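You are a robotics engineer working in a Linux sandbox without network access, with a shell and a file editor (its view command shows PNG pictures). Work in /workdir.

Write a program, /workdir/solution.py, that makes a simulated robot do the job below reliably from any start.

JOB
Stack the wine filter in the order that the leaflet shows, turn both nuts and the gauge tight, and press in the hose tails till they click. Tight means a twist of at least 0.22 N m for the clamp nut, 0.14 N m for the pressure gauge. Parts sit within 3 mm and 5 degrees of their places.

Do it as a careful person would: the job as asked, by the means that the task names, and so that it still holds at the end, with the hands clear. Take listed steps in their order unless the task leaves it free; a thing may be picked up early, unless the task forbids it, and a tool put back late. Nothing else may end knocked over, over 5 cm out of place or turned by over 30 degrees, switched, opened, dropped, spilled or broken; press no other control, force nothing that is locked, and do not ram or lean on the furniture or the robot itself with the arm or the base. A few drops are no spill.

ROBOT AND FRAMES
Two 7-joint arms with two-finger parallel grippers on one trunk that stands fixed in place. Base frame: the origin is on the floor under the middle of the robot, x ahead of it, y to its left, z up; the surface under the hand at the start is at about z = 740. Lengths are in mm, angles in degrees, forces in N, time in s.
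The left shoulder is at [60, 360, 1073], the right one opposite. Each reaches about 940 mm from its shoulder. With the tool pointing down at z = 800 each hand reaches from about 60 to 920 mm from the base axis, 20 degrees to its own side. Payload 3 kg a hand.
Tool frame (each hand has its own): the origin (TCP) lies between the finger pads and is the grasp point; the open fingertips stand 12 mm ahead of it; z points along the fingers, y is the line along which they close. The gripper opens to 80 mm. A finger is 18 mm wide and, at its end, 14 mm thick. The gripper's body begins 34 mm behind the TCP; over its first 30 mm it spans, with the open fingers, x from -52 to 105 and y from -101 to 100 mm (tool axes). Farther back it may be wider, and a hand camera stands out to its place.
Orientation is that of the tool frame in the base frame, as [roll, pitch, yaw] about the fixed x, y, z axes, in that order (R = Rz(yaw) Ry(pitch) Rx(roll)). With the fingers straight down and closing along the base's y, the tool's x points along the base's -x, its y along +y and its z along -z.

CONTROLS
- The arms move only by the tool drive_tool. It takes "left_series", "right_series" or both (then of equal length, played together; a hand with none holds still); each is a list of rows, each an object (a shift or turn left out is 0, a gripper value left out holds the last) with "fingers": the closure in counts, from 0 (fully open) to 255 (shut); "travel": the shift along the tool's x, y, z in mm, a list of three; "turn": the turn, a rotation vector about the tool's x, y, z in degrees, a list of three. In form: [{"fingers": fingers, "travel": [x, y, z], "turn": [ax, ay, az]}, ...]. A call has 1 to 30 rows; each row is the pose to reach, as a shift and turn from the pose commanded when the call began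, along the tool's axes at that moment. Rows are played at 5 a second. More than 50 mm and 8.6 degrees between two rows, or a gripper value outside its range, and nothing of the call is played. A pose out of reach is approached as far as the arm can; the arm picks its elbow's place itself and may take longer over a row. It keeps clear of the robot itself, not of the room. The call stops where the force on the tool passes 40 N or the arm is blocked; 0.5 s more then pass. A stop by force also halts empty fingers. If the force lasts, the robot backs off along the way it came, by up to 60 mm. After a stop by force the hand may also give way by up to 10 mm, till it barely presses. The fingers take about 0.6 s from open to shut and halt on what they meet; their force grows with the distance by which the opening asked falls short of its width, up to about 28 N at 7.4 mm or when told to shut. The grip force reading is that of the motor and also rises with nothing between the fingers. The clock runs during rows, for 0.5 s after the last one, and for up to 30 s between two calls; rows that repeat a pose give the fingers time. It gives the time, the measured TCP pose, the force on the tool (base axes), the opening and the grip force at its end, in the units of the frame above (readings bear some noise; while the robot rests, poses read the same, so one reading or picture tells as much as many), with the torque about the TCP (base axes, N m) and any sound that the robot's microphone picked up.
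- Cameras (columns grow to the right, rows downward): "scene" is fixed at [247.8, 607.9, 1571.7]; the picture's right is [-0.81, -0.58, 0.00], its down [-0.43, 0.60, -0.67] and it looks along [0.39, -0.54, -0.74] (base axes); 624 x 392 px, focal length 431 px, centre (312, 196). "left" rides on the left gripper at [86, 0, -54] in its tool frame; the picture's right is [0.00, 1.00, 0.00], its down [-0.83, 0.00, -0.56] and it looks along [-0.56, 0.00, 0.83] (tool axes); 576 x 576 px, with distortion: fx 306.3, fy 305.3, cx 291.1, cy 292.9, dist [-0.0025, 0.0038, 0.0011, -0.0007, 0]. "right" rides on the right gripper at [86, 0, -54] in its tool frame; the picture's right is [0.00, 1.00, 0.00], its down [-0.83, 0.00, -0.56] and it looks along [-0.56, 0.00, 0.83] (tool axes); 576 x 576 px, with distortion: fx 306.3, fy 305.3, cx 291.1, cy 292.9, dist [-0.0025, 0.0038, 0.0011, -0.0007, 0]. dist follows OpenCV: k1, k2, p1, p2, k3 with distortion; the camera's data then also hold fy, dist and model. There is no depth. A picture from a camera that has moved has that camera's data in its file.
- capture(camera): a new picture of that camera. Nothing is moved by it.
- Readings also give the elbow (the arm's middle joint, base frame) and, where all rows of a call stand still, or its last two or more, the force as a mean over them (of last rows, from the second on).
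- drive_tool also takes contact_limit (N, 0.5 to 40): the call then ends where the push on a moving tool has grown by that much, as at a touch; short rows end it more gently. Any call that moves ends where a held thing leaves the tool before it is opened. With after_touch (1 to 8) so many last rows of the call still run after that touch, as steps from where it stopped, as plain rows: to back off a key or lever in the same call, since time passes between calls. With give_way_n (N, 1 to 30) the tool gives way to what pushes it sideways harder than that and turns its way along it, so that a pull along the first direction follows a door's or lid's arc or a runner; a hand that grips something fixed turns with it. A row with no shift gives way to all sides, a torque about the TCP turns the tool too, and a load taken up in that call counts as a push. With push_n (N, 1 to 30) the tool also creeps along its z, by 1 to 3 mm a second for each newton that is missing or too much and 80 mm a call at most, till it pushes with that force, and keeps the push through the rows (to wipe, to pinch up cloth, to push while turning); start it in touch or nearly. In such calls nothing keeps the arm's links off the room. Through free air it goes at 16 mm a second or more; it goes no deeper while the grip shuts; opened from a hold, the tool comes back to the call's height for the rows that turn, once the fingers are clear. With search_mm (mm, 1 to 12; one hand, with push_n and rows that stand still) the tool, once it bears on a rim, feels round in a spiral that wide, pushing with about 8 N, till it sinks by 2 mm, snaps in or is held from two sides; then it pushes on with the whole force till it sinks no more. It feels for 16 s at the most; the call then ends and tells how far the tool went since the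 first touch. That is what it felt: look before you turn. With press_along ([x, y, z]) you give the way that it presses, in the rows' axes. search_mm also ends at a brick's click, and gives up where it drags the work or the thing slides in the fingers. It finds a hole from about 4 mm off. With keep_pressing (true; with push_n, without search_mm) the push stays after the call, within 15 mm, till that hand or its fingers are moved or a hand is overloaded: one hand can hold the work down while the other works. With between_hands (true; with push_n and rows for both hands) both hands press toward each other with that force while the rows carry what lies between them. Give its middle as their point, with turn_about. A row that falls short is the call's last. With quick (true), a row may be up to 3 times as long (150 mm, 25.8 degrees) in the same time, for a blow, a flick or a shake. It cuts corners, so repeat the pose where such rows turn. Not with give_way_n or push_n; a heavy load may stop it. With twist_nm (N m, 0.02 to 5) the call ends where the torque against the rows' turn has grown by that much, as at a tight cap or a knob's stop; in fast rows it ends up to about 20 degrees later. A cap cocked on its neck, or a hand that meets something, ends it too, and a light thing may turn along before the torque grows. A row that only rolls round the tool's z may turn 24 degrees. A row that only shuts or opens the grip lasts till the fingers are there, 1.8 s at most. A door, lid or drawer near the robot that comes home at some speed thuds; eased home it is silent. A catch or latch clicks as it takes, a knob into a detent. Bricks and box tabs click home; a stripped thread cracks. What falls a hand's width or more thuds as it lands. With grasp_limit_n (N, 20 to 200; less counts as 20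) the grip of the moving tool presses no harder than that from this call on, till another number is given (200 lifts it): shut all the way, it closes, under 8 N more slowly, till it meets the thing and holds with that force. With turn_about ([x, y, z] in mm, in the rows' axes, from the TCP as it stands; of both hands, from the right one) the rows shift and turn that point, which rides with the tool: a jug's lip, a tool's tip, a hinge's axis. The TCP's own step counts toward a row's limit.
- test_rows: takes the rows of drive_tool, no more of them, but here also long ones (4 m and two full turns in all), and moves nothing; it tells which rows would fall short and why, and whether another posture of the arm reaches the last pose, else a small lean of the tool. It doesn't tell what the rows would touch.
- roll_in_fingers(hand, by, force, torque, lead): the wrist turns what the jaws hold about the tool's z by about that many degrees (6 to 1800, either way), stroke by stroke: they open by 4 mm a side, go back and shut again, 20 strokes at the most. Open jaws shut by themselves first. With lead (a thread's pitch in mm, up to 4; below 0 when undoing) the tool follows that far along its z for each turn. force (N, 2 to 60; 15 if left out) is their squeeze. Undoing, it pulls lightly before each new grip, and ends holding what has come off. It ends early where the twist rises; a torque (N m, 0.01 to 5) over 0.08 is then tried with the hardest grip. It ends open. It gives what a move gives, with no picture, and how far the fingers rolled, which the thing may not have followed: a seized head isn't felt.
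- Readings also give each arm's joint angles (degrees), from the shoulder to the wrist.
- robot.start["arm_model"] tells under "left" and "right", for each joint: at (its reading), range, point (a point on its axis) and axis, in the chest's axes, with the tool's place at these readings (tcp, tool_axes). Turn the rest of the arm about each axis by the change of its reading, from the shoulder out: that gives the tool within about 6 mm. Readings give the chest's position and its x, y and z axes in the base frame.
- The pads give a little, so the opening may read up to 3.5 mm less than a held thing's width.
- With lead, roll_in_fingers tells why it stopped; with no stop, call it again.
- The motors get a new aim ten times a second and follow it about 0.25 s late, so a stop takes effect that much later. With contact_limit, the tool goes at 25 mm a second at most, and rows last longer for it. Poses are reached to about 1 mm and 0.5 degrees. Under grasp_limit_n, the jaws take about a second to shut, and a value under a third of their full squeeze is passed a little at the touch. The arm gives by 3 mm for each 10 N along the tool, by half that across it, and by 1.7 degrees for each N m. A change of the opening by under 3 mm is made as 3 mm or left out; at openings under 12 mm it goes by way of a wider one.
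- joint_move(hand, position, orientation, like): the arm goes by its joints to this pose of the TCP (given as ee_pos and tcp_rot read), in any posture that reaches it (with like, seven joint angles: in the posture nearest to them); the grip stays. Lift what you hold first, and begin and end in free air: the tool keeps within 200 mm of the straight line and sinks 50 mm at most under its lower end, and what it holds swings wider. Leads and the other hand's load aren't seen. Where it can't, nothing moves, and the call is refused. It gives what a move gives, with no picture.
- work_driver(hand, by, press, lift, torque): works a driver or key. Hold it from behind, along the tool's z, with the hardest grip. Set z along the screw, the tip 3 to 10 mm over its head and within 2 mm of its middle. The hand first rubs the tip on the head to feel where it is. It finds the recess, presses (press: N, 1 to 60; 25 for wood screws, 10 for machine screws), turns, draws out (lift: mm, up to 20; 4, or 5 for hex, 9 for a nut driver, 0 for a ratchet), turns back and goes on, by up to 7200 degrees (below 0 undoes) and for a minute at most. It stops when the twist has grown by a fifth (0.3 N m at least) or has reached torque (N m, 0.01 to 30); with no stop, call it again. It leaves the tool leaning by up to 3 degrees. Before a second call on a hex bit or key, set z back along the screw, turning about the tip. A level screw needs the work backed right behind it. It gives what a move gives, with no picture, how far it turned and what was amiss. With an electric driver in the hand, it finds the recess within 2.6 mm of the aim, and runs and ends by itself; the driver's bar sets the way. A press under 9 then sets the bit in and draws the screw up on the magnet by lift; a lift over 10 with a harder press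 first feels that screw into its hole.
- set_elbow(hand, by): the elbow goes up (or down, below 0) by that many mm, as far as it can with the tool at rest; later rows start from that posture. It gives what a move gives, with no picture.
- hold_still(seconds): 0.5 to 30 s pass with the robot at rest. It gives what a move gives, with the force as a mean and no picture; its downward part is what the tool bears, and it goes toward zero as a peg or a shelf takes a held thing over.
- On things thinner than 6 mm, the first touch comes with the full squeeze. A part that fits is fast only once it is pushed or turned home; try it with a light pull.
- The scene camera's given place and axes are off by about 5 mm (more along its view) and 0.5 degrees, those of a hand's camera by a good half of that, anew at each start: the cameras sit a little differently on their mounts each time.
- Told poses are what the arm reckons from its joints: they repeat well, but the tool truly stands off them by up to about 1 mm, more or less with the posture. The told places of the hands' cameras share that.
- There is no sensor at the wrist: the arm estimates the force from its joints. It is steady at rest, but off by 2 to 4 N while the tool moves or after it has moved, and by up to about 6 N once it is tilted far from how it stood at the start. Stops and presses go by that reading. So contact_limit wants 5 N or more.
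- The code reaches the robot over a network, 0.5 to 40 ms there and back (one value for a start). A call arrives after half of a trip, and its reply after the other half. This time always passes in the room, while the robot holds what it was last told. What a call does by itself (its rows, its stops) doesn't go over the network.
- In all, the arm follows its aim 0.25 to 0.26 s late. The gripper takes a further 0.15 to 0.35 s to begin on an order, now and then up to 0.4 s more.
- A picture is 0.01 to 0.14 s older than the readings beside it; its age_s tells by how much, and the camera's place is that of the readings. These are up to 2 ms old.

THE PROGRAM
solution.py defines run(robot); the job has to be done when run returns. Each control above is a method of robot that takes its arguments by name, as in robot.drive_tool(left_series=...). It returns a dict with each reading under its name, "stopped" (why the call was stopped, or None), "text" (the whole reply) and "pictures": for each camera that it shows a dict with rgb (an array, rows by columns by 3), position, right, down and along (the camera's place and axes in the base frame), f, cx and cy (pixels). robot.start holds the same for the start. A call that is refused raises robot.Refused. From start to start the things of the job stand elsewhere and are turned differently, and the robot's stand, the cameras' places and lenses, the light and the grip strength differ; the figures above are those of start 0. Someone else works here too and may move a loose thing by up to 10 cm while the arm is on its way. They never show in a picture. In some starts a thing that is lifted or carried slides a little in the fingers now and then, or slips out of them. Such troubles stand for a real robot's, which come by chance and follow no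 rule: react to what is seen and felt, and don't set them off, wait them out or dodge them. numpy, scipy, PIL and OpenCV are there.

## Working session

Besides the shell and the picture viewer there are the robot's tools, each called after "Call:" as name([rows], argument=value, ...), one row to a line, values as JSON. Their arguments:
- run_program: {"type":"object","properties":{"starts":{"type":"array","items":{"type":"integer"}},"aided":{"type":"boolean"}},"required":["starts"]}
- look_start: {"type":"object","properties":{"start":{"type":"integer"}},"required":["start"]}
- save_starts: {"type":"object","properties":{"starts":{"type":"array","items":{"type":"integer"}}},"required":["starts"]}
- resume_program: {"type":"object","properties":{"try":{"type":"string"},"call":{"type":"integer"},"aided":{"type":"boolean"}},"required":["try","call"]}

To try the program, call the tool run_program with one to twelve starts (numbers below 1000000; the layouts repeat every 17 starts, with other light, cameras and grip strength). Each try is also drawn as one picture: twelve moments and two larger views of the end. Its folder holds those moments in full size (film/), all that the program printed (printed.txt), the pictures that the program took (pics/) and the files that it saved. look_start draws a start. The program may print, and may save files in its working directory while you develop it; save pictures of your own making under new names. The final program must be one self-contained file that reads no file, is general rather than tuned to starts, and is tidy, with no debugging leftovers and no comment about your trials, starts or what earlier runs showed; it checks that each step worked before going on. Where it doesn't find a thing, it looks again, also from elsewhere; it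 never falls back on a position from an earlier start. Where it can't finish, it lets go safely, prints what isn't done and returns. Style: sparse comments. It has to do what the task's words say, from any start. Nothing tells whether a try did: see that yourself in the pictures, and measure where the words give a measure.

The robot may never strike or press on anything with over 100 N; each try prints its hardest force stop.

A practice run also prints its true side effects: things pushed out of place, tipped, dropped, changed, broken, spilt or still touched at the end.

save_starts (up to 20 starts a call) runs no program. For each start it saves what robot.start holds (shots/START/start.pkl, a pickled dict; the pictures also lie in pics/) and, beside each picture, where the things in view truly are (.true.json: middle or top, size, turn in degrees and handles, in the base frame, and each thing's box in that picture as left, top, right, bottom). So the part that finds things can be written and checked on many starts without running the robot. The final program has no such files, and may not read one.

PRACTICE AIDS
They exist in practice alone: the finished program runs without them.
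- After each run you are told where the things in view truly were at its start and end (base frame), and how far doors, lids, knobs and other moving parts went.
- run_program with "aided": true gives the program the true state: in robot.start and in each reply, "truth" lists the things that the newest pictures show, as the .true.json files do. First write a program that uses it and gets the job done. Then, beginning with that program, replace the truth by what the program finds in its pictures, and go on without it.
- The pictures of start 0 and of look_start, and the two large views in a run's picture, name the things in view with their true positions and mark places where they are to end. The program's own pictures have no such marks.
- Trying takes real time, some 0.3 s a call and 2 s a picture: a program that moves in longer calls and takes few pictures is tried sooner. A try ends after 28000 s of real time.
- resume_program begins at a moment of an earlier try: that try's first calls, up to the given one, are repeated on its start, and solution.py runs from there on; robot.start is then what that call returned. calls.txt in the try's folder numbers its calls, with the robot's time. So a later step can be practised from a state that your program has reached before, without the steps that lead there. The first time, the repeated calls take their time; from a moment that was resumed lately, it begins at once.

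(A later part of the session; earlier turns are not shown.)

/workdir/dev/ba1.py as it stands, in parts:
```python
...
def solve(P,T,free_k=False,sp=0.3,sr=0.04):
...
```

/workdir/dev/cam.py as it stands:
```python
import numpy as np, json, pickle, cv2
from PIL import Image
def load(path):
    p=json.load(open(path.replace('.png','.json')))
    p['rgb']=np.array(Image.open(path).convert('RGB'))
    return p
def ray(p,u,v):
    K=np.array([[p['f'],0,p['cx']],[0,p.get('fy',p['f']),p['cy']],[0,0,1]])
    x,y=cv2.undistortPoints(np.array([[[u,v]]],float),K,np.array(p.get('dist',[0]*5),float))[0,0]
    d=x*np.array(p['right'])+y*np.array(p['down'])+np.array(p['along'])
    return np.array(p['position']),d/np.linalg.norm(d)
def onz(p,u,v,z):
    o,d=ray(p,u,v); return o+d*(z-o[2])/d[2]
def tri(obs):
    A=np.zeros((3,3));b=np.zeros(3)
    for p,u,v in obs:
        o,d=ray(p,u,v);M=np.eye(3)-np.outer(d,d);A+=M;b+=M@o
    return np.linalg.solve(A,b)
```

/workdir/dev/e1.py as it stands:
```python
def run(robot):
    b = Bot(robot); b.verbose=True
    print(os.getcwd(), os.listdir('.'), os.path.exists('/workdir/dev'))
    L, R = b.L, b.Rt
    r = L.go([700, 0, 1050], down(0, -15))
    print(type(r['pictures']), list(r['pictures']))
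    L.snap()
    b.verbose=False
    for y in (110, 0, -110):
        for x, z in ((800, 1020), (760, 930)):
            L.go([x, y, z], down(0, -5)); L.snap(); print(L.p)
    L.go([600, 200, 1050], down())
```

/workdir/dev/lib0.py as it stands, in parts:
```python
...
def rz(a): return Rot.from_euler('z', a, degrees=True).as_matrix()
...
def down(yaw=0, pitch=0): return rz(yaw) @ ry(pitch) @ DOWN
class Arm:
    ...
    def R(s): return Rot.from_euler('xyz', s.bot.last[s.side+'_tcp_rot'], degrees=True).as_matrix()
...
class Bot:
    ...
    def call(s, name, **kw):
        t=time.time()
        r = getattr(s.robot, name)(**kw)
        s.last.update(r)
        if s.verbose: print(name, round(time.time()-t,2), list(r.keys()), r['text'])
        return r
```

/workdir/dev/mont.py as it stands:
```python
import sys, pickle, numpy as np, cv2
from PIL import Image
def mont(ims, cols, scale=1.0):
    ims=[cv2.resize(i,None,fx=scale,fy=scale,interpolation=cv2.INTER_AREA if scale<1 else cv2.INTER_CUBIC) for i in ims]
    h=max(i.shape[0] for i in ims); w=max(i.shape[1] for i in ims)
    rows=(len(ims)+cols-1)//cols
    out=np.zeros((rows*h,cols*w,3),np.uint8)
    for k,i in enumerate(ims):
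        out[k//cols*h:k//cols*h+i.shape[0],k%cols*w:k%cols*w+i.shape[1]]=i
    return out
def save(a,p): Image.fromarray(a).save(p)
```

View /workdir/view/a.png

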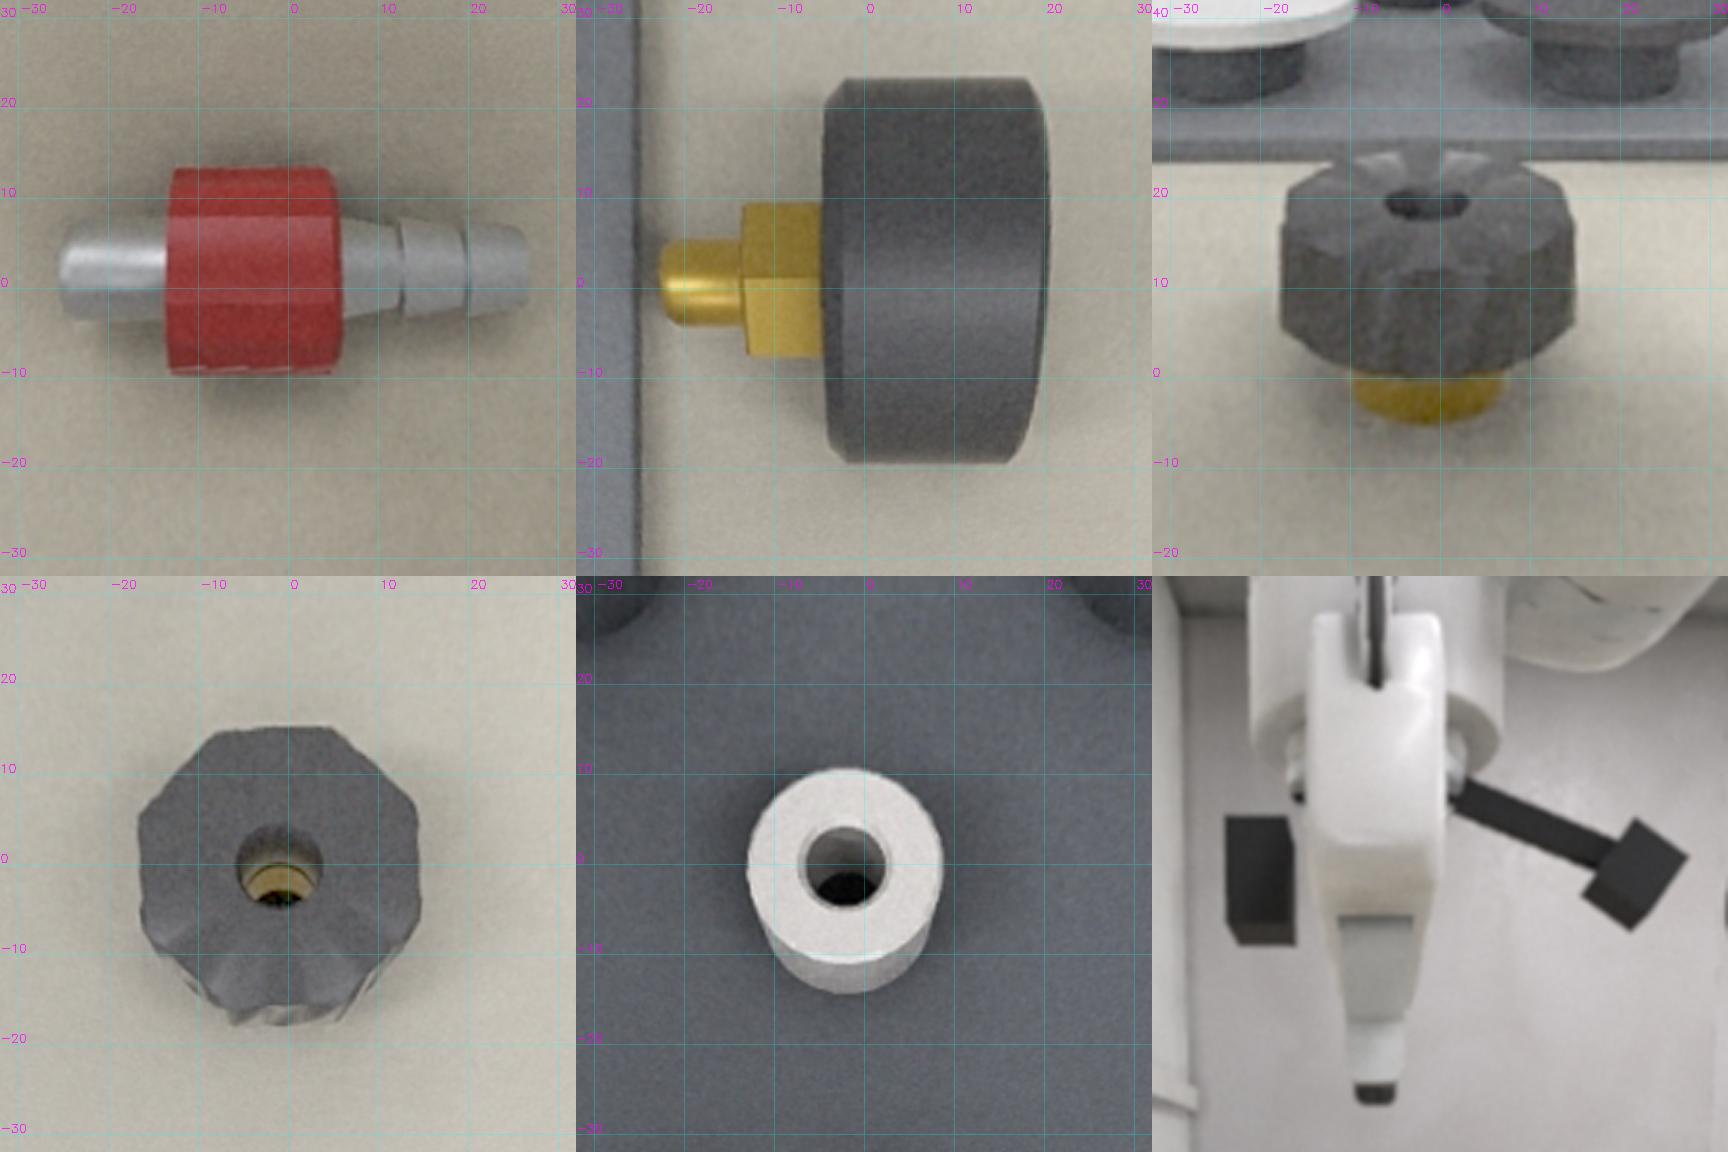

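```bash
cd /workdir; cat > dev/p1_core.py <<'E'
import cv2
import numpy as np
from scipy import ndimage
from scipy.spatial.transform import Rotation

TABLE = 740.0
UP = np.array([0.0, 0.0, 1.0])


# ---------------------------------------------------------------- geometry

def unit(v):
    return v / (np.linalg.norm(v, axis=-1, keepdims=True) + 1e-12)


def turn(vec):
    return cv2.Rodrigues(np.radians(np.asarray(vec, float)))[0]


def turn_of(R):
    return Rotation.from_matrix(R).as_rotvec(degrees=True)


def pose(p=(0, 0, 0), R=None):
    T = np.eye(4)
    T[:3, 3] = p
    if R is not None:
        T[:3, :3] = R
    return T


def nudge(x):
    return pose(x[:3], turn(x[3:6]))


def flat(p, yaw=0.0):
    return pose(p, turn([0, 0, yaw]))


def inv(T):
    return pose(-T[:3, :3].T @ T[:3, 3], T[:3, :3].T)


def carry(T, P):
    return np.asarray(P, float) @ T[:3, :3].T + T[:3, 3]


def shifted(T, d):
    return pose(T[:3, 3] + d, T[:3, :3])


def heading(v):
    return np.degrees(np.arctan2(v[1], v[0]))


def way(angle):
    return np.array([np.cos(np.radians(angle)), np.sin(np.radians(angle)), 0.0])


def wrap(angle, period=360.0):
    return (angle + period / 2) % period - period / 2


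def between(a, b):
    return np.degrees(np.arctan2(np.linalg.norm(np.cross(a, b)), np.dot(a, b)))


def apart(a, b):
    return np.hypot(a[0] - b[0], a[1] - b[1])


def aligning(a, b):
    return turn(unit(np.cross(a, b) + [1e-9, 0, 0]) * between(a, b))


# ---------------------------------------------------------------- shapes

def cylinder(r, z0, z1, bore=0.0, at=(0, 0)):
    def distance(X):
        rho = np.hypot(X[..., 0] - at[0], X[..., 1] - at[1])
        side = np.maximum(rho - r, bore - rho) if bore else rho - r
        return prism(side, X[..., 2], z0, z1)
    return distance


def block(lo, hi):
    mid, half = (np.array(hi) + lo) / 2, (np.array(hi) - lo) / 2

    def distance(X):
        q = np.abs(X - mid) - half
        return np.linalg.norm(np.maximum(q, 0), axis=-1) + np.minimum(q.max(-1), 0)
    return distance


def prism(side, z, z0, z1):
    cap = np.maximum(z0 - z, z - z1)
    return np.minimum(np.maximum(side, cap), 0) + np.hypot(np.maximum(side, 0), np.maximum(cap, 0))


def lozenge_side(x, y, waist=29.0, tip=11.0, span=66.0):
    x, y = np.abs(x), np.abs(y)
    s = (waist - tip) / span
    c = np.sqrt(1 - s * s)
    along = x * c - y * s
    return np.where(along < 0, np.hypot(x, y) - waist,
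                    np.where(along > span * c, np.hypot(x - span, y) - tip, x * s + y * c - waist))


class Shape:
    """Edges and solids of a thing, in its own frame with z along its axis."""

    def __init__(self):
        self.curves, self.flanks, self.solids = [], [], []

    def curve(self, P, T, weight=1.0, dark=False):
        self.curves.append(np.c_[P, T, np.full(len(P), weight), np.full(len(P), dark)])

    def ring(self, r, z, at=(0, 0), n=40, **how):
        a = np.arange(n) * 2 * np.pi / n
        self.curve(np.c_[at[0] + r * np.cos(a), at[1] + r * np.sin(a), np.full(n, z)],
                   np.c_[-np.sin(a), np.cos(a), np.zeros(n)], **how)

    def line(self, a, b, n=24, **how):
        a, b = np.array(a, float), np.array(b, float)
        self.curve(a + np.linspace(0.06, 0.94, n)[:, None] * (b - a), np.tile(unit(b - a), (n, 1)), **how)

    def lozenge(self, z, waist=29.0, tip=11.0, span=66.0, **how):
        lean = np.arcsin((waist - tip) / span)
        a = np.r_[np.linspace(0.3, 0.9, 2) * lean, np.full(12, lean), lean + np.linspace(0.15, 0.9, 5) * (np.pi / 2 - lean)]
        u = np.r_[0, 0, np.linspace(0.04, 0.96, 12), np.ones(5)]
        r = waist + u * (tip - waist)
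        P = np.c_[u * span + r * np.sin(a), r * np.cos(a), np.full(len(a), z)]
        T = np.c_[np.cos(a), -np.sin(a), np.zeros(len(a))]
        for mirror in ((1, 1, 1), (-1, 1, 1), (1, -1, 1), (-1, -1, 1)):
            self.curve(P * mirror, T * mirror, **how)

    def flank(self, r, z0, z1, at=(0, 0), n=6, weight=1.0):
        self.flanks.append((r, z0, z1, np.array(at, float), n, weight))

    def edges(self, eye):
        rows = list(self.curves)
        for r, z0, z1, at, n, weight in self.flanks:
            to = eye[:2] - at
            spread = np.arccos(min(1.0, r / (np.hypot(*to) + 1e-9)))
            for a in np.arctan2(to[1], to[0]) + np.array([-spread, spread]):
                row = np.tile([at[0] + r * np.cos(a), at[1] + r * np.sin(a), 0, 0, 0, 1, weight * (spread > 0.3), 0], (n, 1))
                row[:, 2] = z0 + (z1 - z0) * (np.arange(n) + 0.5) / n
                rows.append(row)
        return np.vstack(rows)

    def distance(self, X):
        return np.min([solid(X) for solid in self.solids], axis=0)

    def hides(self, P, eye, margin=-0.25):
        span = np.linalg.norm(eye - P, axis=1)
        to = (eye - P) / span[:, None]
        gone = np.full(len(P), 0.6)
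        hidden = np.zeros(len(P), bool)
        live = np.arange(len(P))
        for step in range(40):
            d = self.distance(P[live] + to[live] * gone[live, None])
            hidden[live[d < margin]] = True
            gone[live] += np.maximum(d - margin, 0.6 + 0.08 * step)
            live = live[(d >= margin) & (gone[live] < span[live] - 20)]
            if not len(live):
                break
        return hidden


# ---------------------------------------------------------------- pictures

class View:
    """A picture with the pose of its camera in the base frame."""

    def __init__(self, picture, T):
        self.rgb = np.ascontiguousarray(picture["rgb"])
        self.soft = cv2.GaussianBlur(np.sqrt(self.rgb.astype(np.float32) + 6) * 20, (0, 0), 0.7)
        self.focal = np.array([picture["f"], picture.get("fy", picture["f"])])
        self.centre = np.array([picture["cx"], picture["cy"]])
        self.dist = np.array(picture.get("dist", np.zeros(5)), float)
        self.T = T

    def pixels(self, Q):
        depth = np.maximum(Q[..., 2], 1e-3)
        x, y = np.clip(Q[..., 0] / depth, -3, 3), np.clip(Q[..., 1] / depth, -3, 3)
        k1, k2, p1, p2, k3 = self.dist
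        r = x * x + y * y
        s = 1 + r * (k1 + r * (k2 + r * k3))
        return np.stack([x * s + 2 * p1 * x * y + p2 * (r + 2 * x * x),
                         y * s + 2 * p2 * x * y + p1 * (r + 2 * y * y)], -1) * self.focal + self.centre

    def project(self, P):
        return self.pixels(carry(inv(self.T), P))

    def inside(self, uv, border=5):
        h, w = self.rgb.shape[:2]
        return (uv[..., 0] > border) & (uv[..., 1] > border) & (uv[..., 0] < w - border) & (uv[..., 1] < h - border)

    def sample(self, image, uv, mode=cv2.INTER_LINEAR):
        uv = np.asarray(uv, np.float32)
        return cv2.remap(image, uv[..., 0], uv[..., 1], mode, borderMode=cv2.BORDER_REPLICATE)

    def response(self, uv, normal, dark, reach):
        """Edge strength along each normal, in half pixels from -reach to reach."""
        s = np.arange(-reach - 2.0, reach + 2.1, 0.5)
        line = uv[:, None] + s[:, None] * normal[:, None]
        aside = (normal[:, ::-1] * [-1.1, 1.1])[:, None]
        c = sum(self.sample(self.soft, line + k * aside, cv2.INTER_CUBIC) for k in (-1, 0, 1)) / 3
        step = np.sqrt(((c[:, 5:-3] - c[:, 3:-5]) ** 2).mean(2))
        grey = c.mean(2)
        valley = np.maximum(grey[:, 1:-7] + grey[:, 7:-1] - 2 * grey[:, 4:-4], 0) / 2
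        return np.where(dark[:, None], valley, step)


def nearest_peaks(strength, reach):
    offsets = np.linspace(-reach, reach, strength.shape[1])[1:-1]
    before, mid, after = strength[:, :-2], strength[:, 1:-1], strength[:, 2:]
    merit = np.where((mid >= before) & (mid > after), np.sqrt(mid) * np.exp(-0.5 * (offsets / (0.7 * reach)) ** 2), 0)
    i, k = np.arange(len(mid)), merit.argmax(1)
    a, b, c = before[i, k], mid[i, k], after[i, k]
    fine = np.clip(0.25 * (a - c) / np.minimum(a - 2 * b + c, -1e-6), -0.25, 0.25)
    return offsets[k] + fine, np.where(merit[i, k] > 0, b, 0)


def visible_edges(view, shape, T, blockers=()):
    """T is the shape's pose in the camera's frame; blockers are (shape, pose in that frame)."""
    eye = inv(T)[:3, 3]
    E = shape.edges(eye)
    Q = carry(T, E[:, :3])
    keep = view.inside(view.pixels(Q), 8) & (Q[:, 2] > 20) & (E[:, 6] > 0)
    E, Q = E[keep], Q[keep]
    keep = ~shape.hides(E[:, :3], eye)
    for other, at in blockers:
        back = inv(at)
        keep[keep] = ~other.hides(carry(back, Q[keep]), back[:3, 3], 0.9)
    E, Q = E[keep], Q[keep]
    uv = view.pixels(Q)
    along = unit(view.pixels(Q + 0.1 * E[:, 3:6] @ T[:3, :3].T) - uv)
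    return E, uv, along[:, ::-1] * [-1, 1]


def fit_edges(sights, place, sigma, reaches=(4, 2.5, 1.5, 1.5)):
    """Finds the parameters x, of prior spread sigma, that lay the shapes' edges on those in the pictures.

    sights holds (view, shape, blockers); place(x) gives each shape's pose in its camera's frame.
    Returns x, its spread, and for each sight the share of edge points that were met.
    """
    sigma = np.asarray(sigma, float)
    x = np.zeros(len(sigma))
    for reach in reaches:
        marks = []
        for (view, shape, blockers), T in zip(sights, place(x)):
            E, uv, normal = visible_edges(view, shape, T, blockers)
            offset, strength = np.zeros((2, len(E)))
            if len(E):
                offset, strength = nearest_peaks(view.response(uv, normal, E[:, 7] > 0, reach), reach)
            marks.append((E[:, :3], uv + offset[:, None] * normal, normal,
                          E[:, 6] * np.clip((strength - 1.5) / 6, 0, 1), E[:, 6]))

        def misses(x):
            return np.concatenate([((sight[0].pixels(carry(T, m[0])) - m[1]) * m[2]).sum(1)
                                   for sight, T, m in zip(sights, place(x), marks)])

        trust = np.concatenate([m[3] for m in marks])
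        r0 = misses(x)
        J = np.stack([(misses(x + 0.01 * e) - r0) / 0.01 for e in np.eye(len(x))], 1)
        step = np.zeros(len(x))
        for scale in np.geomspace(0.6 * reach, max(0.45, 0.2 * reach), 6):
            w = trust / (1 + ((r0 + J @ step) / scale) ** 2) ** 2
            H = J.T @ (w[:, None] * J) + np.diag(sigma ** -2)
            step = -np.linalg.solve(H, J.T @ (w * r0) + x / sigma ** 2)
        x = x + step
    close = np.split(np.exp(-0.5 * (misses(x) / 0.7) ** 2), np.cumsum([len(m[0]) for m in marks])[:-1])
    met = [float((c * m[3]).sum() / max(m[4].sum(), 20)) for c, m in zip(close, marks)]
    return x, np.sqrt(np.diag(np.linalg.inv(H))), met
E
cat > dev/dbg.py <<'E'
import sys,glob,pickle,json; sys.path.insert(0,'/workdir/dev')
from mont import *
from cam import load
np.set_printoptions(precision=2,suppress=True,linewidth=170)
def told(p):
    M=np.array([p['right'],p['down'],p['along']]).T; u,_,v=np.linalg.svd(M); T=np.eye(4); T[:3,:3]=u@v; T[:3,3]=p['position']; return T
def overlay(S,view,items,size=450,pad=14,gain=1.3):
    uvs=[S.visible_edges(view,sh,T,bl)[1] for sh,T,bl in items]; uv=np.vstack(uvs)
    if not len(uv): return np.zeros((size,size,3),np.uint8)
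    c=(uv.min(0)+uv.max(0))/2; h=(uv.max(0)-uv.min(0)).max()/2+pad; s=size/(2*h)
    M=np.array([[-s,0,size/2+s*c[0]],[0,-s,size/2+s*c[1]]])
    im=cv2.warpAffine((255*(view.rgb/255.)**(1/gain)).astype(np.uint8),M,(size,size),flags=cv2.INTER_CUBIC)
    for k,u in enumerate(uvs):
        for q in u@M[:,:2].T+M[:,2]: cv2.circle(im,(int(q[0]*16),int(q[1]*16)),16,[(255,0,255),(0,255,255),(255,255,0)][k%3],-1,cv2.LINE_AA,4)
    return im
def fitshape(S,make,views,place,sigma,p0,names,rounds=5):
    """alternates pose fit and joint shape refinement"""
    from scipy.optimize import least_squares
    p=np.array(p0,float); n=len(sigma); x=np.zeros(n); sigma=np.array(sigma)
    for reach in (5,4,3,2,2,1.5,1.5,1.5):
        shs=make(p); marks=[]
        for v,sh,T in zip(views,shs,place(x)):
            eye=S.inv(T)[:3,3]; E=sh.edges(eye); Ev,uv,nr=S.visible_edges(v,sh,T)
            idx=np.array([np.abs(E-e).sum(1).argmin() for e in Ev])
            off,st=S.nearest_peaks(v.response(uv,nr,Ev[:,7]>0,reach),reach)
            marks.append((idx,uv+off[:,None]*nr,nr,np.sqrt(Ev[:,6]*np.clip((st-1.5)/6,0,1)),eye))
        def res(q):
            shs=make(q[n:])
            r=np.concatenate([((v.pixels(S.carry(T,sh.edges(m[4])[m[0],:3]))-m[1])*m[2]).sum(1)*m[3] for v,sh,T,m in zip(views,shs,place(q[:n]),marks)])
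            sc=max(0.4,reach*0.2); r=np.sign(r)*sc*np.sqrt(np.log1p((r/sc)**2))
            return np.r_[r,q[:n]/sigma,(q[n:]-p0)/3]
        r=least_squares(res,np.r_[x,p],max_nfev=6); x,p=r.x[:n],r.x[n:]
    sd=np.sqrt(np.diag(np.linalg.inv(r.jac.T@r.jac)))
    print('rms',np.sqrt(np.mean(r.fun**2)).round(3),' '.join(f'{a}={b:.2f}({c:.2f})' for a,b,c in zip(names,p,sd[n:])))
    return x,p
E
cat > dev/m_base.py <<'E'
from dbg import *
import p1_core as S
from p1_core import *
ns=(21,24,26,28,31,16)
V=[View(p,told(p)) for p in (load(f'runs/004_start0/pics/{n:03d}_right.png') for n in ns)]
names='top px py ringr bossr bossz holer zr r1 r2 r3 front half back rodr span rodtop pz recr'.split()
p0=[14,-66,53,17.5,12,28,5.5,25,7.7,13.8,20,-91,94,45,4,66,138,29,25]
def make(p):
    q=dict(zip(names,p)); s=Shape(); g=type('G',(),q)
    for y in (-1,1):
        at=(g.px,y*g.py); s.ring(g.ringr,g.top,at); s.ring(g.bossr,g.bossz,at,30); s.ring(g.holer,g.bossz,at,20)
        s.solids+=[cylinder(g.bossr,g.top,g.bossz,at=at),cylinder(4,20,g.rodtop,at=(0,y*g.span))]
        s.flank(g.rodr,35,g.rodtop-3,(0,y*g.span),20); s.ring(g.rodr-1,g.rodtop,(0,y*g.span),12)
        s.line((g.front,y*g.half,g.top),(g.back,y*g.half,g.top))
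    for x in (g.front,g.back): s.line((x,-g.half,g.top),(x,g.half,g.top))
    for r in (g.r1,g.r2,g.r3): s.ring(r,g.zr,dark=True)
    s.ring(g.recr,g.pz)
    s.solids.append(lambda X: prism(np.maximum(lozenge_side(X[...,1],X[...,0]),g.recr-np.hypot(X[...,0],X[...,1])),X[...,2],g.top,g.pz))
    return [s]*len(V)
def place(x):
    B=flat([664+x[6],-50+x[7],740+x[9]],x[8])
    return [inv(shifted(pose(v.T[:3,3],turn(x[13+6*i:16+6*i])@v.T[:3,:3]),x[10+6*i:13+6*i])@nudge(x[:6]))@B for i,v in enumerate(V)]
sig=[3]*3+[.5]*3+[5,5,2,0.01]+[.3,.3,.3,.04,.04,.04]*len(V)
x,p=fitshape(S,make,V,place,sig,p0,names)
print(x[:10]);print(x[10:].reshape(-1,6))
np.save('dev/cam004.npy',x[:6])
save(mont([overlay(S,v,[(sh,T,())],600) for v,sh,T in zip(V,make(p),place(x))],3),'view/a.png')
E
time python3 dev/m_base.py
```

```text
rms 0.242 top=16.75(0.50) px=-65.27(0.18) py=52.30(0.14) ringr=17.84(0.07) bossr=11.93(0.06) bossz=29.66(0.50) holer=5.89(0.08) zr=27.26(0.50) r1=7.50(0.07) r2=13.55(0.07) r3=19.58(0.08) front=-89.93(0.25) half=94.60(0.25) back=45.55(0.20) rodr=3.97(0.04) span=65.40(0.17) rodtop=139.22(0.54) pz=30.68(0.52) recr=24.63(0.11)
[-0.47  0.31 -1.12 -0.08  0.24 -0.16 -0.8   2.04 -0.01  0.  ]
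[[-0.02  0.06 -0.03  0.    0.01 -0.01]
 [ 0.22 -0.11 -0.03 -0.01 -0.01 -0.01]
 [-0.1  -0.06 -0.18 -0.01 -0.01  0.01]
 [ 0.04  0.09  0.07  0.01 -0.01  0.  ]
 [-0.22 -0.01 -0.01 -0.01 -0.   -0.  ]
 [ 0.08  0.02  0.08  0.02 -0.   -0.  ]]
real	0m8.773s
user	0m12.641s
sys	0m0.294s
```

View /workdir/view/a.png

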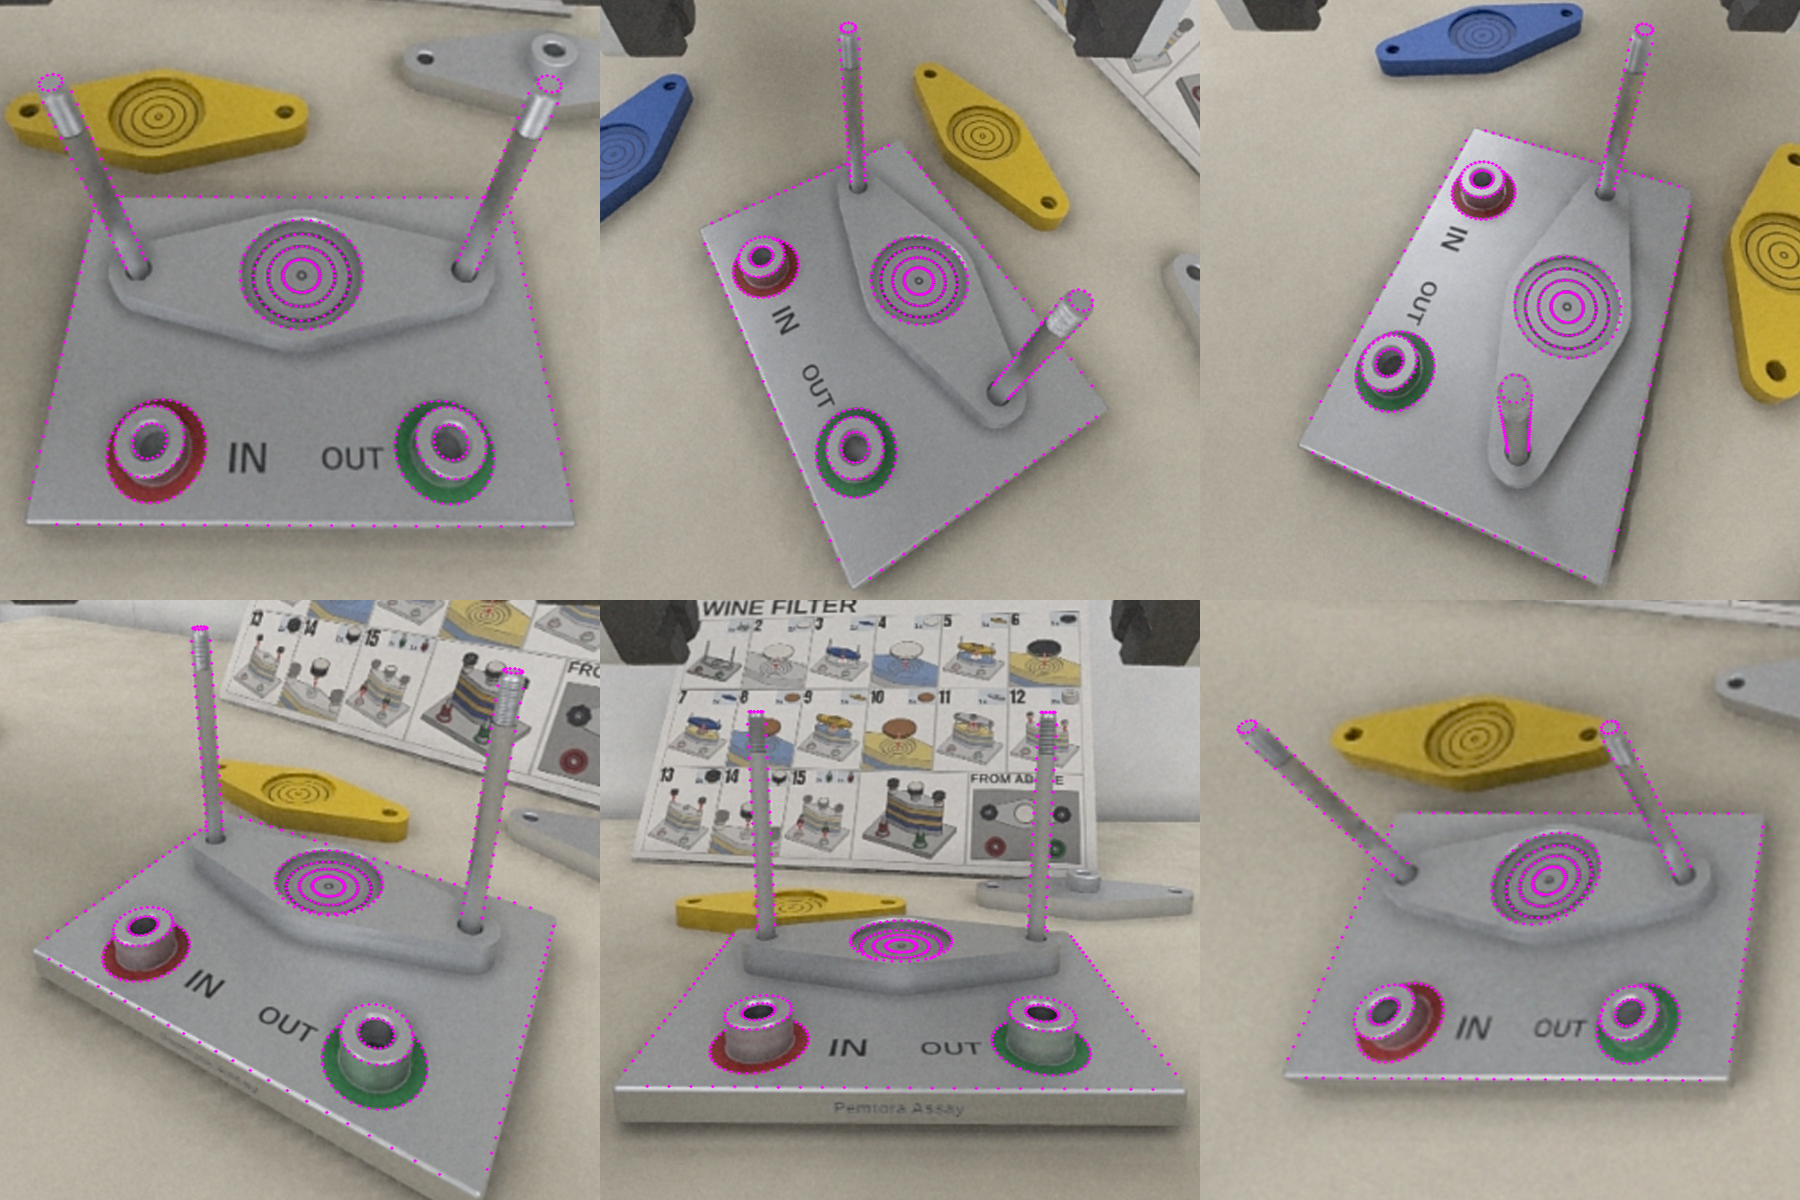

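```bash
cd /workdir; python3 - <<'E'
import re
s=open('dev/p1_core.py').read()
s=s.replace("cv2.GaussianBlur(np.sqrt(self.rgb.astype(np.float32) + 6) * 20, (0, 0), 0.7)","cv2.GaussianBlur(self.rgb.astype(np.float32), (0, 0), 0.7)")
s=s.replace("return np.where(dark[:, None], valley, step)","return np.where(dark[:, None], valley, step) * 10 / np.sqrt(grey.mean(1, keepdims=True) + 10)")
open('dev/p1_core.py','w').write(s)
E
cat > dev/m_plate.py <<'E'
from dbg import *
import p1_core as S
from p1_core import *
def views(ns): return [View(p,told(p)@nudge(np.load('dev/cam004.npy'))) for p in (load(f'runs/004_start0/pics/{n:03d}_right.png') for n in ns)]
def run(V,names,p0,mk,T0,free=(4,4,2,.3,.3,3)):
    names=names.split()
    def make(p): return [mk(type('G',(),dict(zip(names,p))))]*len(V)
    def place(x):
        B=T0@nudge(x[:6])
        return [inv(shifted(pose(v.T[:3,3],turn(x[9+6*i:12+6*i])@v.T[:3,:3]),x[6+6*i:9+6*i]))@B for i,v in enumerate(V)]
    x,p=fitshape(S,make,V,place,list(free)+[.15,.15,.15,.03,.03,.03]*len(V),p0,names); print(x[:6])
    return [overlay(S,v,[(sh,T,())],300,gain=1.6) for v,sh,T in zip(V,make(p),place(x))]
def plate(g):
    s=Shape(); s.lozenge(g.h,g.waist,g.tip,g.span); s.lozenge(0,g.waist,g.tip,g.span)
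    for x in (-g.hs,g.hs): s.ring(g.hole,g.h,(x,0),16)
    s.ring(g.rec,g.h)
    for r in (g.r1,g.r2,g.r3): s.ring(r,g.zr,dark=True)
    s.solids.append(lambda X: prism(np.maximum(lozenge_side(X[...,0],X[...,1],g.waist,g.tip,g.span),g.rec-np.hypot(X[...,0],X[...,1])),X[...,2],0,g.h)); return s
def head(g):
    s=Shape(); s.lozenge(g.h); s.lozenge(0)
    for x in (-g.hs,g.hs): s.ring(g.hole,g.h,(x,0),16)
    s.ring(g.br,g.bz); s.ring(g.bh,g.bz); s.flank(g.br,g.h,g.bz); s.ring(g.br,g.h)
    s.solids+=[lambda X: prism(lozenge_side(X[...,0],X[...,1]),X[...,2],0,g.h),cylinder(g.br,0,g.bz)]; return s
def spacer(g):
    s=Shape(); s.ring(g.r,g.h); s.ring(g.r,0); s.ring(g.hole,g.h); s.flank(g.r,0,g.h); s.solids.append(cylinder(g.r,0,g.h)); return s
def disc(g):
    s=Shape(); s.ring(g.r,g.h); s.ring(g.r,0); s.solids.append(cylinder(g.r,0,g.h)); return s
def nut(g):
    s=Shape(); s.ring(g.r,g.z1); s.ring(g.r,g.z0); s.ring(g.hole,g.h); s.flank(g.r,g.z0,g.z1); s.ring(g.cr,0); s.flank(g.cr,0,g.z0); s.solids+=[cylinder(g.r,g.z0,g.z1),cylinder(g.cr,0,g.z0)]; return s
def gauge(g):
    s=Shape(); s.ring(g.r,g.z1); s.ring(g.r,g.z2); s.flank(g.r,g.z1,g.z2); s.ring(g.sr-1,0,n=16); s.flank(g.sr,1,g.z0); s.flank(g.hr,g.z0,g.z1); s.ring(g.hr,g.z0,n=20); s.solids+=[cylinder(g.r,g.z1,g.z2),cylinder(g.sr,0,g.z0),cylinder(g.hr,g.z0,g.z1)]; return s
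def tail(g):
    s=Shape(); s.ring(g.r,g.z0); s.ring(g.r,g.z1); s.flank(g.r,g.z0,g.z1); s.ring(g.sr-.7,0,n=16); s.flank(g.sr,1,g.z0); s.flank(g.br,g.z1,g.z2); s.ring(g.br-.7,g.z2,n=16); s.solids+=[cylinder(g.r,g.z0,g.z1),cylinder(g.sr,0,g.z0),cylinder(g.br,g.z1,g.z2)]; return s
def socket(g):
    s=Shape(); s.ring(g.r,g.h); s.ring(g.r,0); s.ring(g.hole,g.h); s.flank(g.r,0,g.h); s.solids.append(cylinder(g.r,0,g.h)); return s
if __name__=='__main__':
  o=[]
  o+=run(views((21,24,26,28,16)),'h waist tip span hs hole rec r1 r2 r3 zr',[14.5,29,11,66,66,5,24.8,7.5,13.5,19.5,11],plate,flat([762,26,740.5],90))
  o+=run(views((82,21,28,31,16)),'h hs hole br bz bh',[14,66,5,12,26,5],head,flat([796,-179,740.5],85))
  o+=run(views((63,65,69)),'r h hole',[11,16,4.7],spacer,flat([742,-418,745]))
  o+=run(views((53,55,59)),'r h',[23.5,4.5],disc,flat([664,-418,757]))
  o+=run(views((44,46,50)),'r z0 z1 h hole cr',[16,7,19,20,4.7,8.5],nut,flat([508,-419.5,740]))
  o+=run(views((72,74,78)),'r z0 z1 z2 sr hr',[20,9,19,39,4.5,7.5],gauge,pose([746.5,-496,760],turn([90,0,0])),(3,3,3,2,2,1))
  o+=run(views((34,36,40)),'r z0 z1 z2 sr br',[11,12,30,50,5.3,4.8],tail,flat([520,-285,751],16)@pose([-25,0,0],turn([0,90,0])),(3,3,3,2,2,1))
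  o+=run(views((63,65,69)),'r h hole',[11,12,5.5],socket,flat([789,-383,745]))
  save(mont(o,7),'view/a.png')
E
time python3 dev/m_plate.py
```

```text
rms 0.181 h=14.76(0.22) waist=29.19(0.14) tip=12.10(0.20) span=65.12(0.33) hs=65.44(0.21) hole=4.47(0.11) rec=24.42(0.13) r1=7.44(0.10) r2=13.54(0.10) r3=19.58(0.10) zr=10.37(0.23)
[ 0.62 -0.56 -0.42 -0.01  0.05 -0.2 ]
rms 0.275 h=14.34(0.19) hs=64.89(0.18) hole=4.26(0.12) br=11.92(0.07) bz=25.72(0.19) bh=5.28(0.09)
[-0.48  0.31 -0.13 -0.26 -0.04  0.18]
rms 0.27 r=11.12(0.04) h=14.82(0.19) hole=4.54(0.04)
[ 0.19  0.04  0.41 -0.07 -0.02 -0.  ]
rms 0.246 r=23.67(0.08) h=3.66(0.21)
[ 0.66 -0.3   0.15 -0.09 -0.16  0.  ]
rms 0.281 r=16.04(0.06) z0=9.08(0.27) z1=20.01(0.24) h=20.04(0.23) hole=4.84(0.05) cr=8.39(0.17)
[-0.1  -0.39 -0.53 -0.    0.08 -0.  ]
rms 0.291 r=20.15(0.08) z0=8.81(0.18) z1=19.00(0.16) z2=38.09(0.20) sr=4.68(0.08) hr=8.36(0.11)
[-0.01  0.15 -0.13  1.11  0.28 -0.  ]
rms 0.298 r=10.79(0.08) z0=11.19(0.15) z1=29.03(0.18) z2=50.41(0.34) sr=5.66(0.09) br=4.77(0.15)
[ 0.52 -0.31  0.24 -0.27  0.26 -0.  ]
rms 0.265 r=12.43(0.06) h=12.36(0.26) hole=6.33(0.05)
[ 1.62  0.96 -0.39 -0.06  0.04 -0.  ]
real	0m11.315s
user	0m20.359s
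sys	0m0.088s
```

View /workdir/view/a.png

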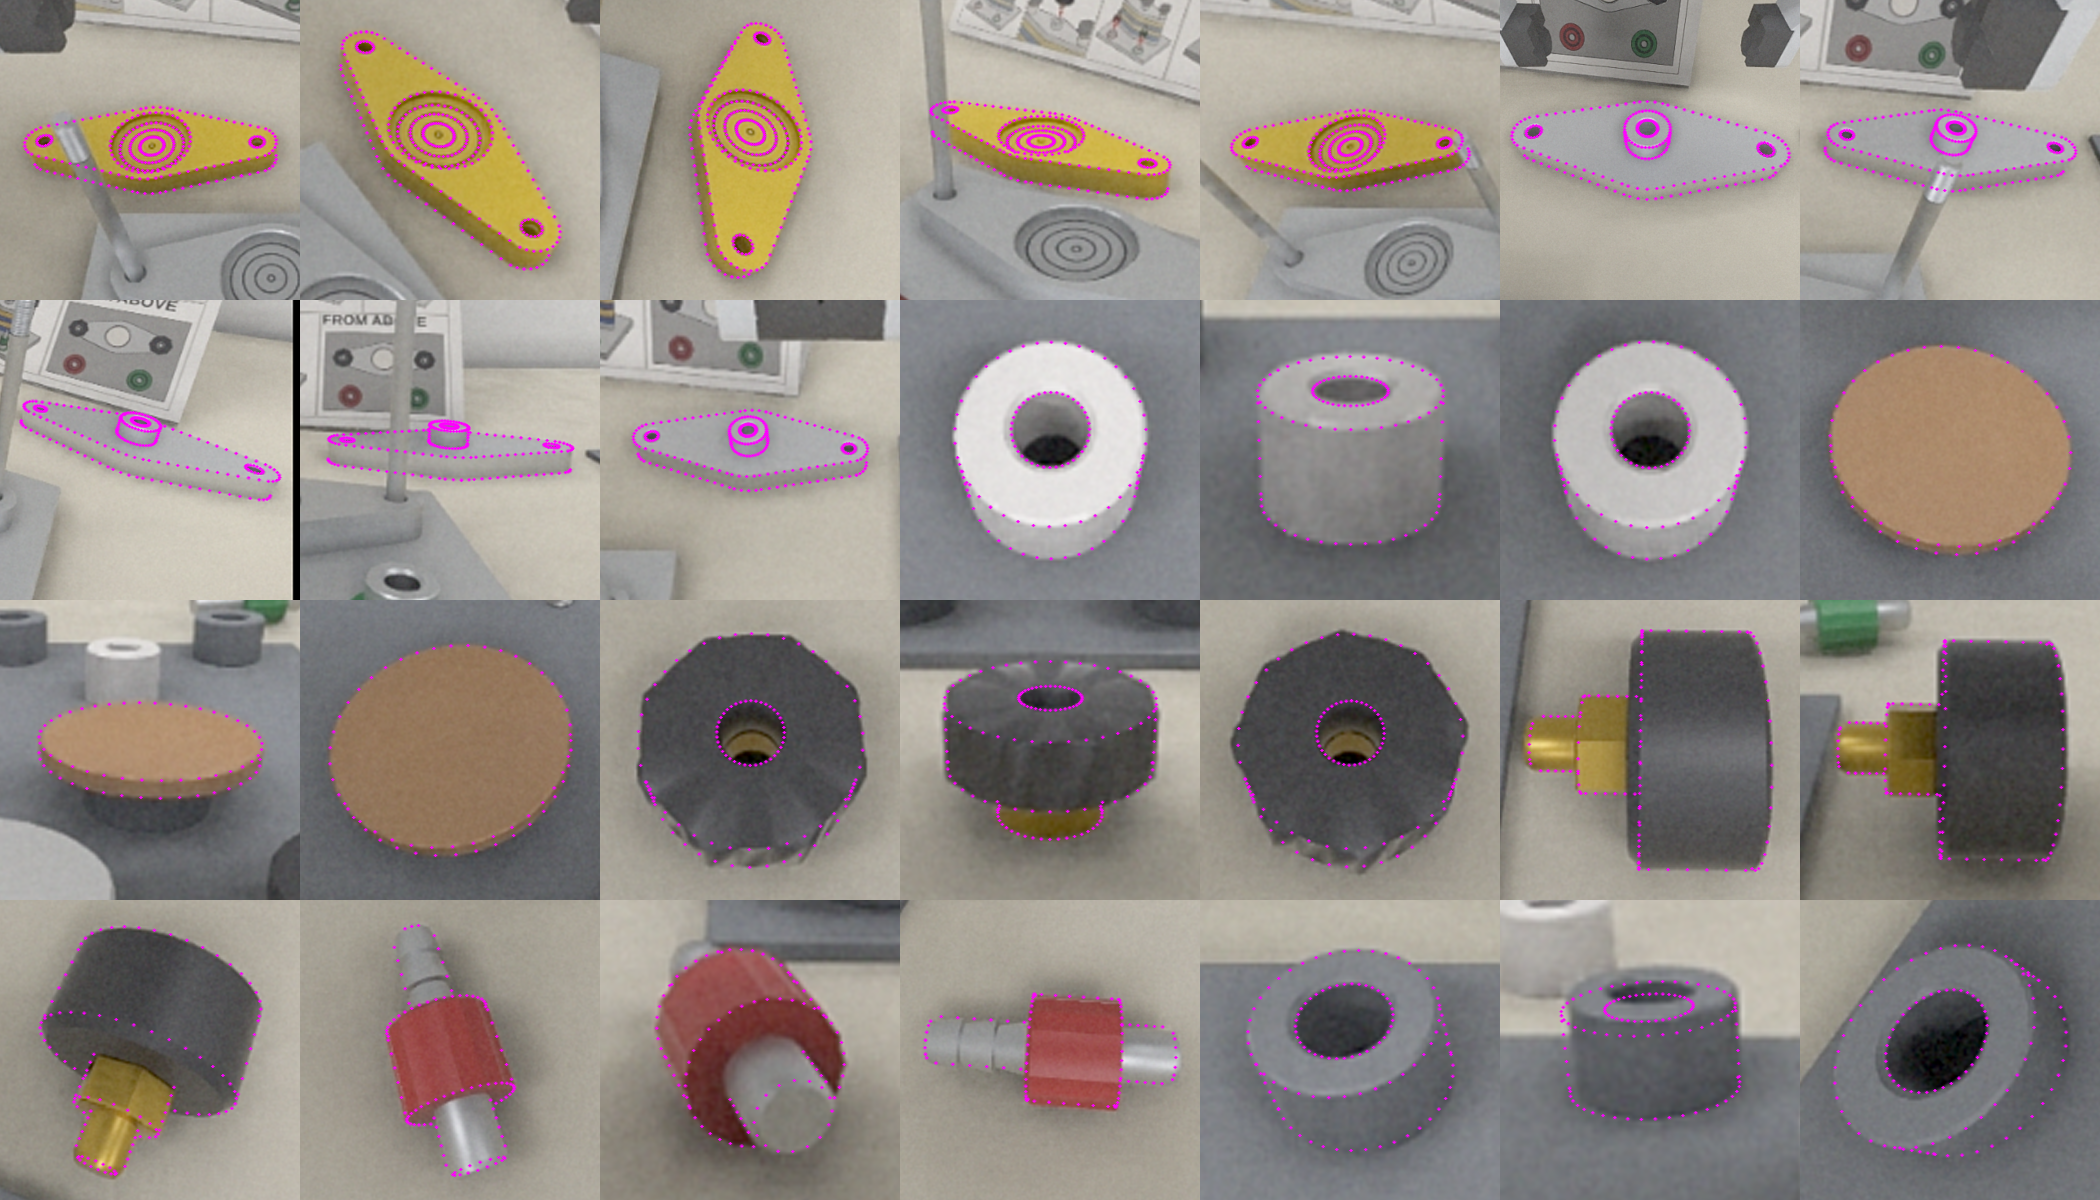

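```bash
cd /workdir; cat > dev/e3.py <<'E'
np.set_printoptions(precision=2,suppress=True,linewidth=170)
def run(robot):
    b = Bot(robot); R=b.Rt; t0=time.time()
    C=[R.p.copy(), R.R.copy()]
    def show(tag,r):
        print(tag, 't',r['time'],'err',R.p-C[0],Rot.from_matrix(R.R@C[1].T).as_rotvec(degrees=True),'F',r['right_contact_force'],r['right_torque'],r['stopped'])
    def mv(p,Rr=None,n=None,hold=0,**kw):
        Rr=C[1] if Rr is None else Rr
        d=C[1].T@(np.array(p)-C[0]); w=Rot.from_matrix(C[1].T@Rr).as_rotvec(degrees=True)
        n=n or int(max(1,np.ceil(np.linalg.norm(d)/45),np.ceil(np.linalg.norm(w)/8)))
        rows=[dict(travel=list(d*min(k+1,n)/n),turn=list(w*min(k+1,n)/n)) for k in range(n+hold)]
        r=b.call('drive_tool',right_series=rows,**kw); C[0]=np.array(p,float); C[1]=Rr; return r
    show('go',mv([450,-250,900],down(30)))
    for k in range(3): show('hold',b.call('hold_still',seconds=0.5))
    for k in range(5): show('step x',mv(C[0]+[0.3,0,0]))
    for k in range(5): show('step -x',mv(C[0]+[-0.3,0,0]))
    for k in range(4): show('step y',mv(C[0]+[0,0.3,0]))
    for k in range(4): show('step -y',mv(C[0]+[0,-0.3,0]))
    for k in range(3): show('yaw',mv(C[0],rz(0.2)@C[1]))
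    for k in range(4): show('down',mv(C[0]+[0,0,-10]))
    show('down slow',mv(C[0]+[0,0,-90],n=20))
    show('hold',b.call('hold_still',seconds=0.5))
    r=mv(C[0]+[0,0,-28],contact_limit=6); show('touch',r); print(r['text'][:400], R.p)
    show('hold',b.call('hold_still',seconds=0.5)); print(R.p)
    show('null',mv(C[0]+[0,0,0])); print(R.p)
    show('up',mv(C[0]+[0,0,10])); print(R.p)
    C[0]=R.p.copy()
    show('up',mv(C[0]+[0,0,100]))
    for f in (50,100,150,200,230,255,0):
        r=b.call('drive_tool',right_series=[dict(fingers=f)]); print(f,r['time'],r['right_gripper_width'],r['right_finger_force'])
    r=b.call('drive_tool',right_series=[dict(travel=[0,0,-50*k]) for k in (1,2)])
    def test(p,Rr):
        d=R.R.T@(np.array(p)-R.p); w=Rot.from_matrix(R.R.T@Rr).as_rotvec(degrees=True)
        r=robot.test_rows(right_series=[dict(travel=list(d),turn=list(w))]); print(p,{k:v for k,v in r.items() if k!='text'},r['text'][:300])
    test([850,-360,752],down(0)); test([870,-360,752],down(0))
    for x,t in ((900,15),(920,25),(930,35),(940,40),(945,45)): test([x,-360,754],down(0,-t))
    print('real',time.time()-t0)
E
cat dev/lib0.py dev/e3.py > solution.py
```

```text
(no output)
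```

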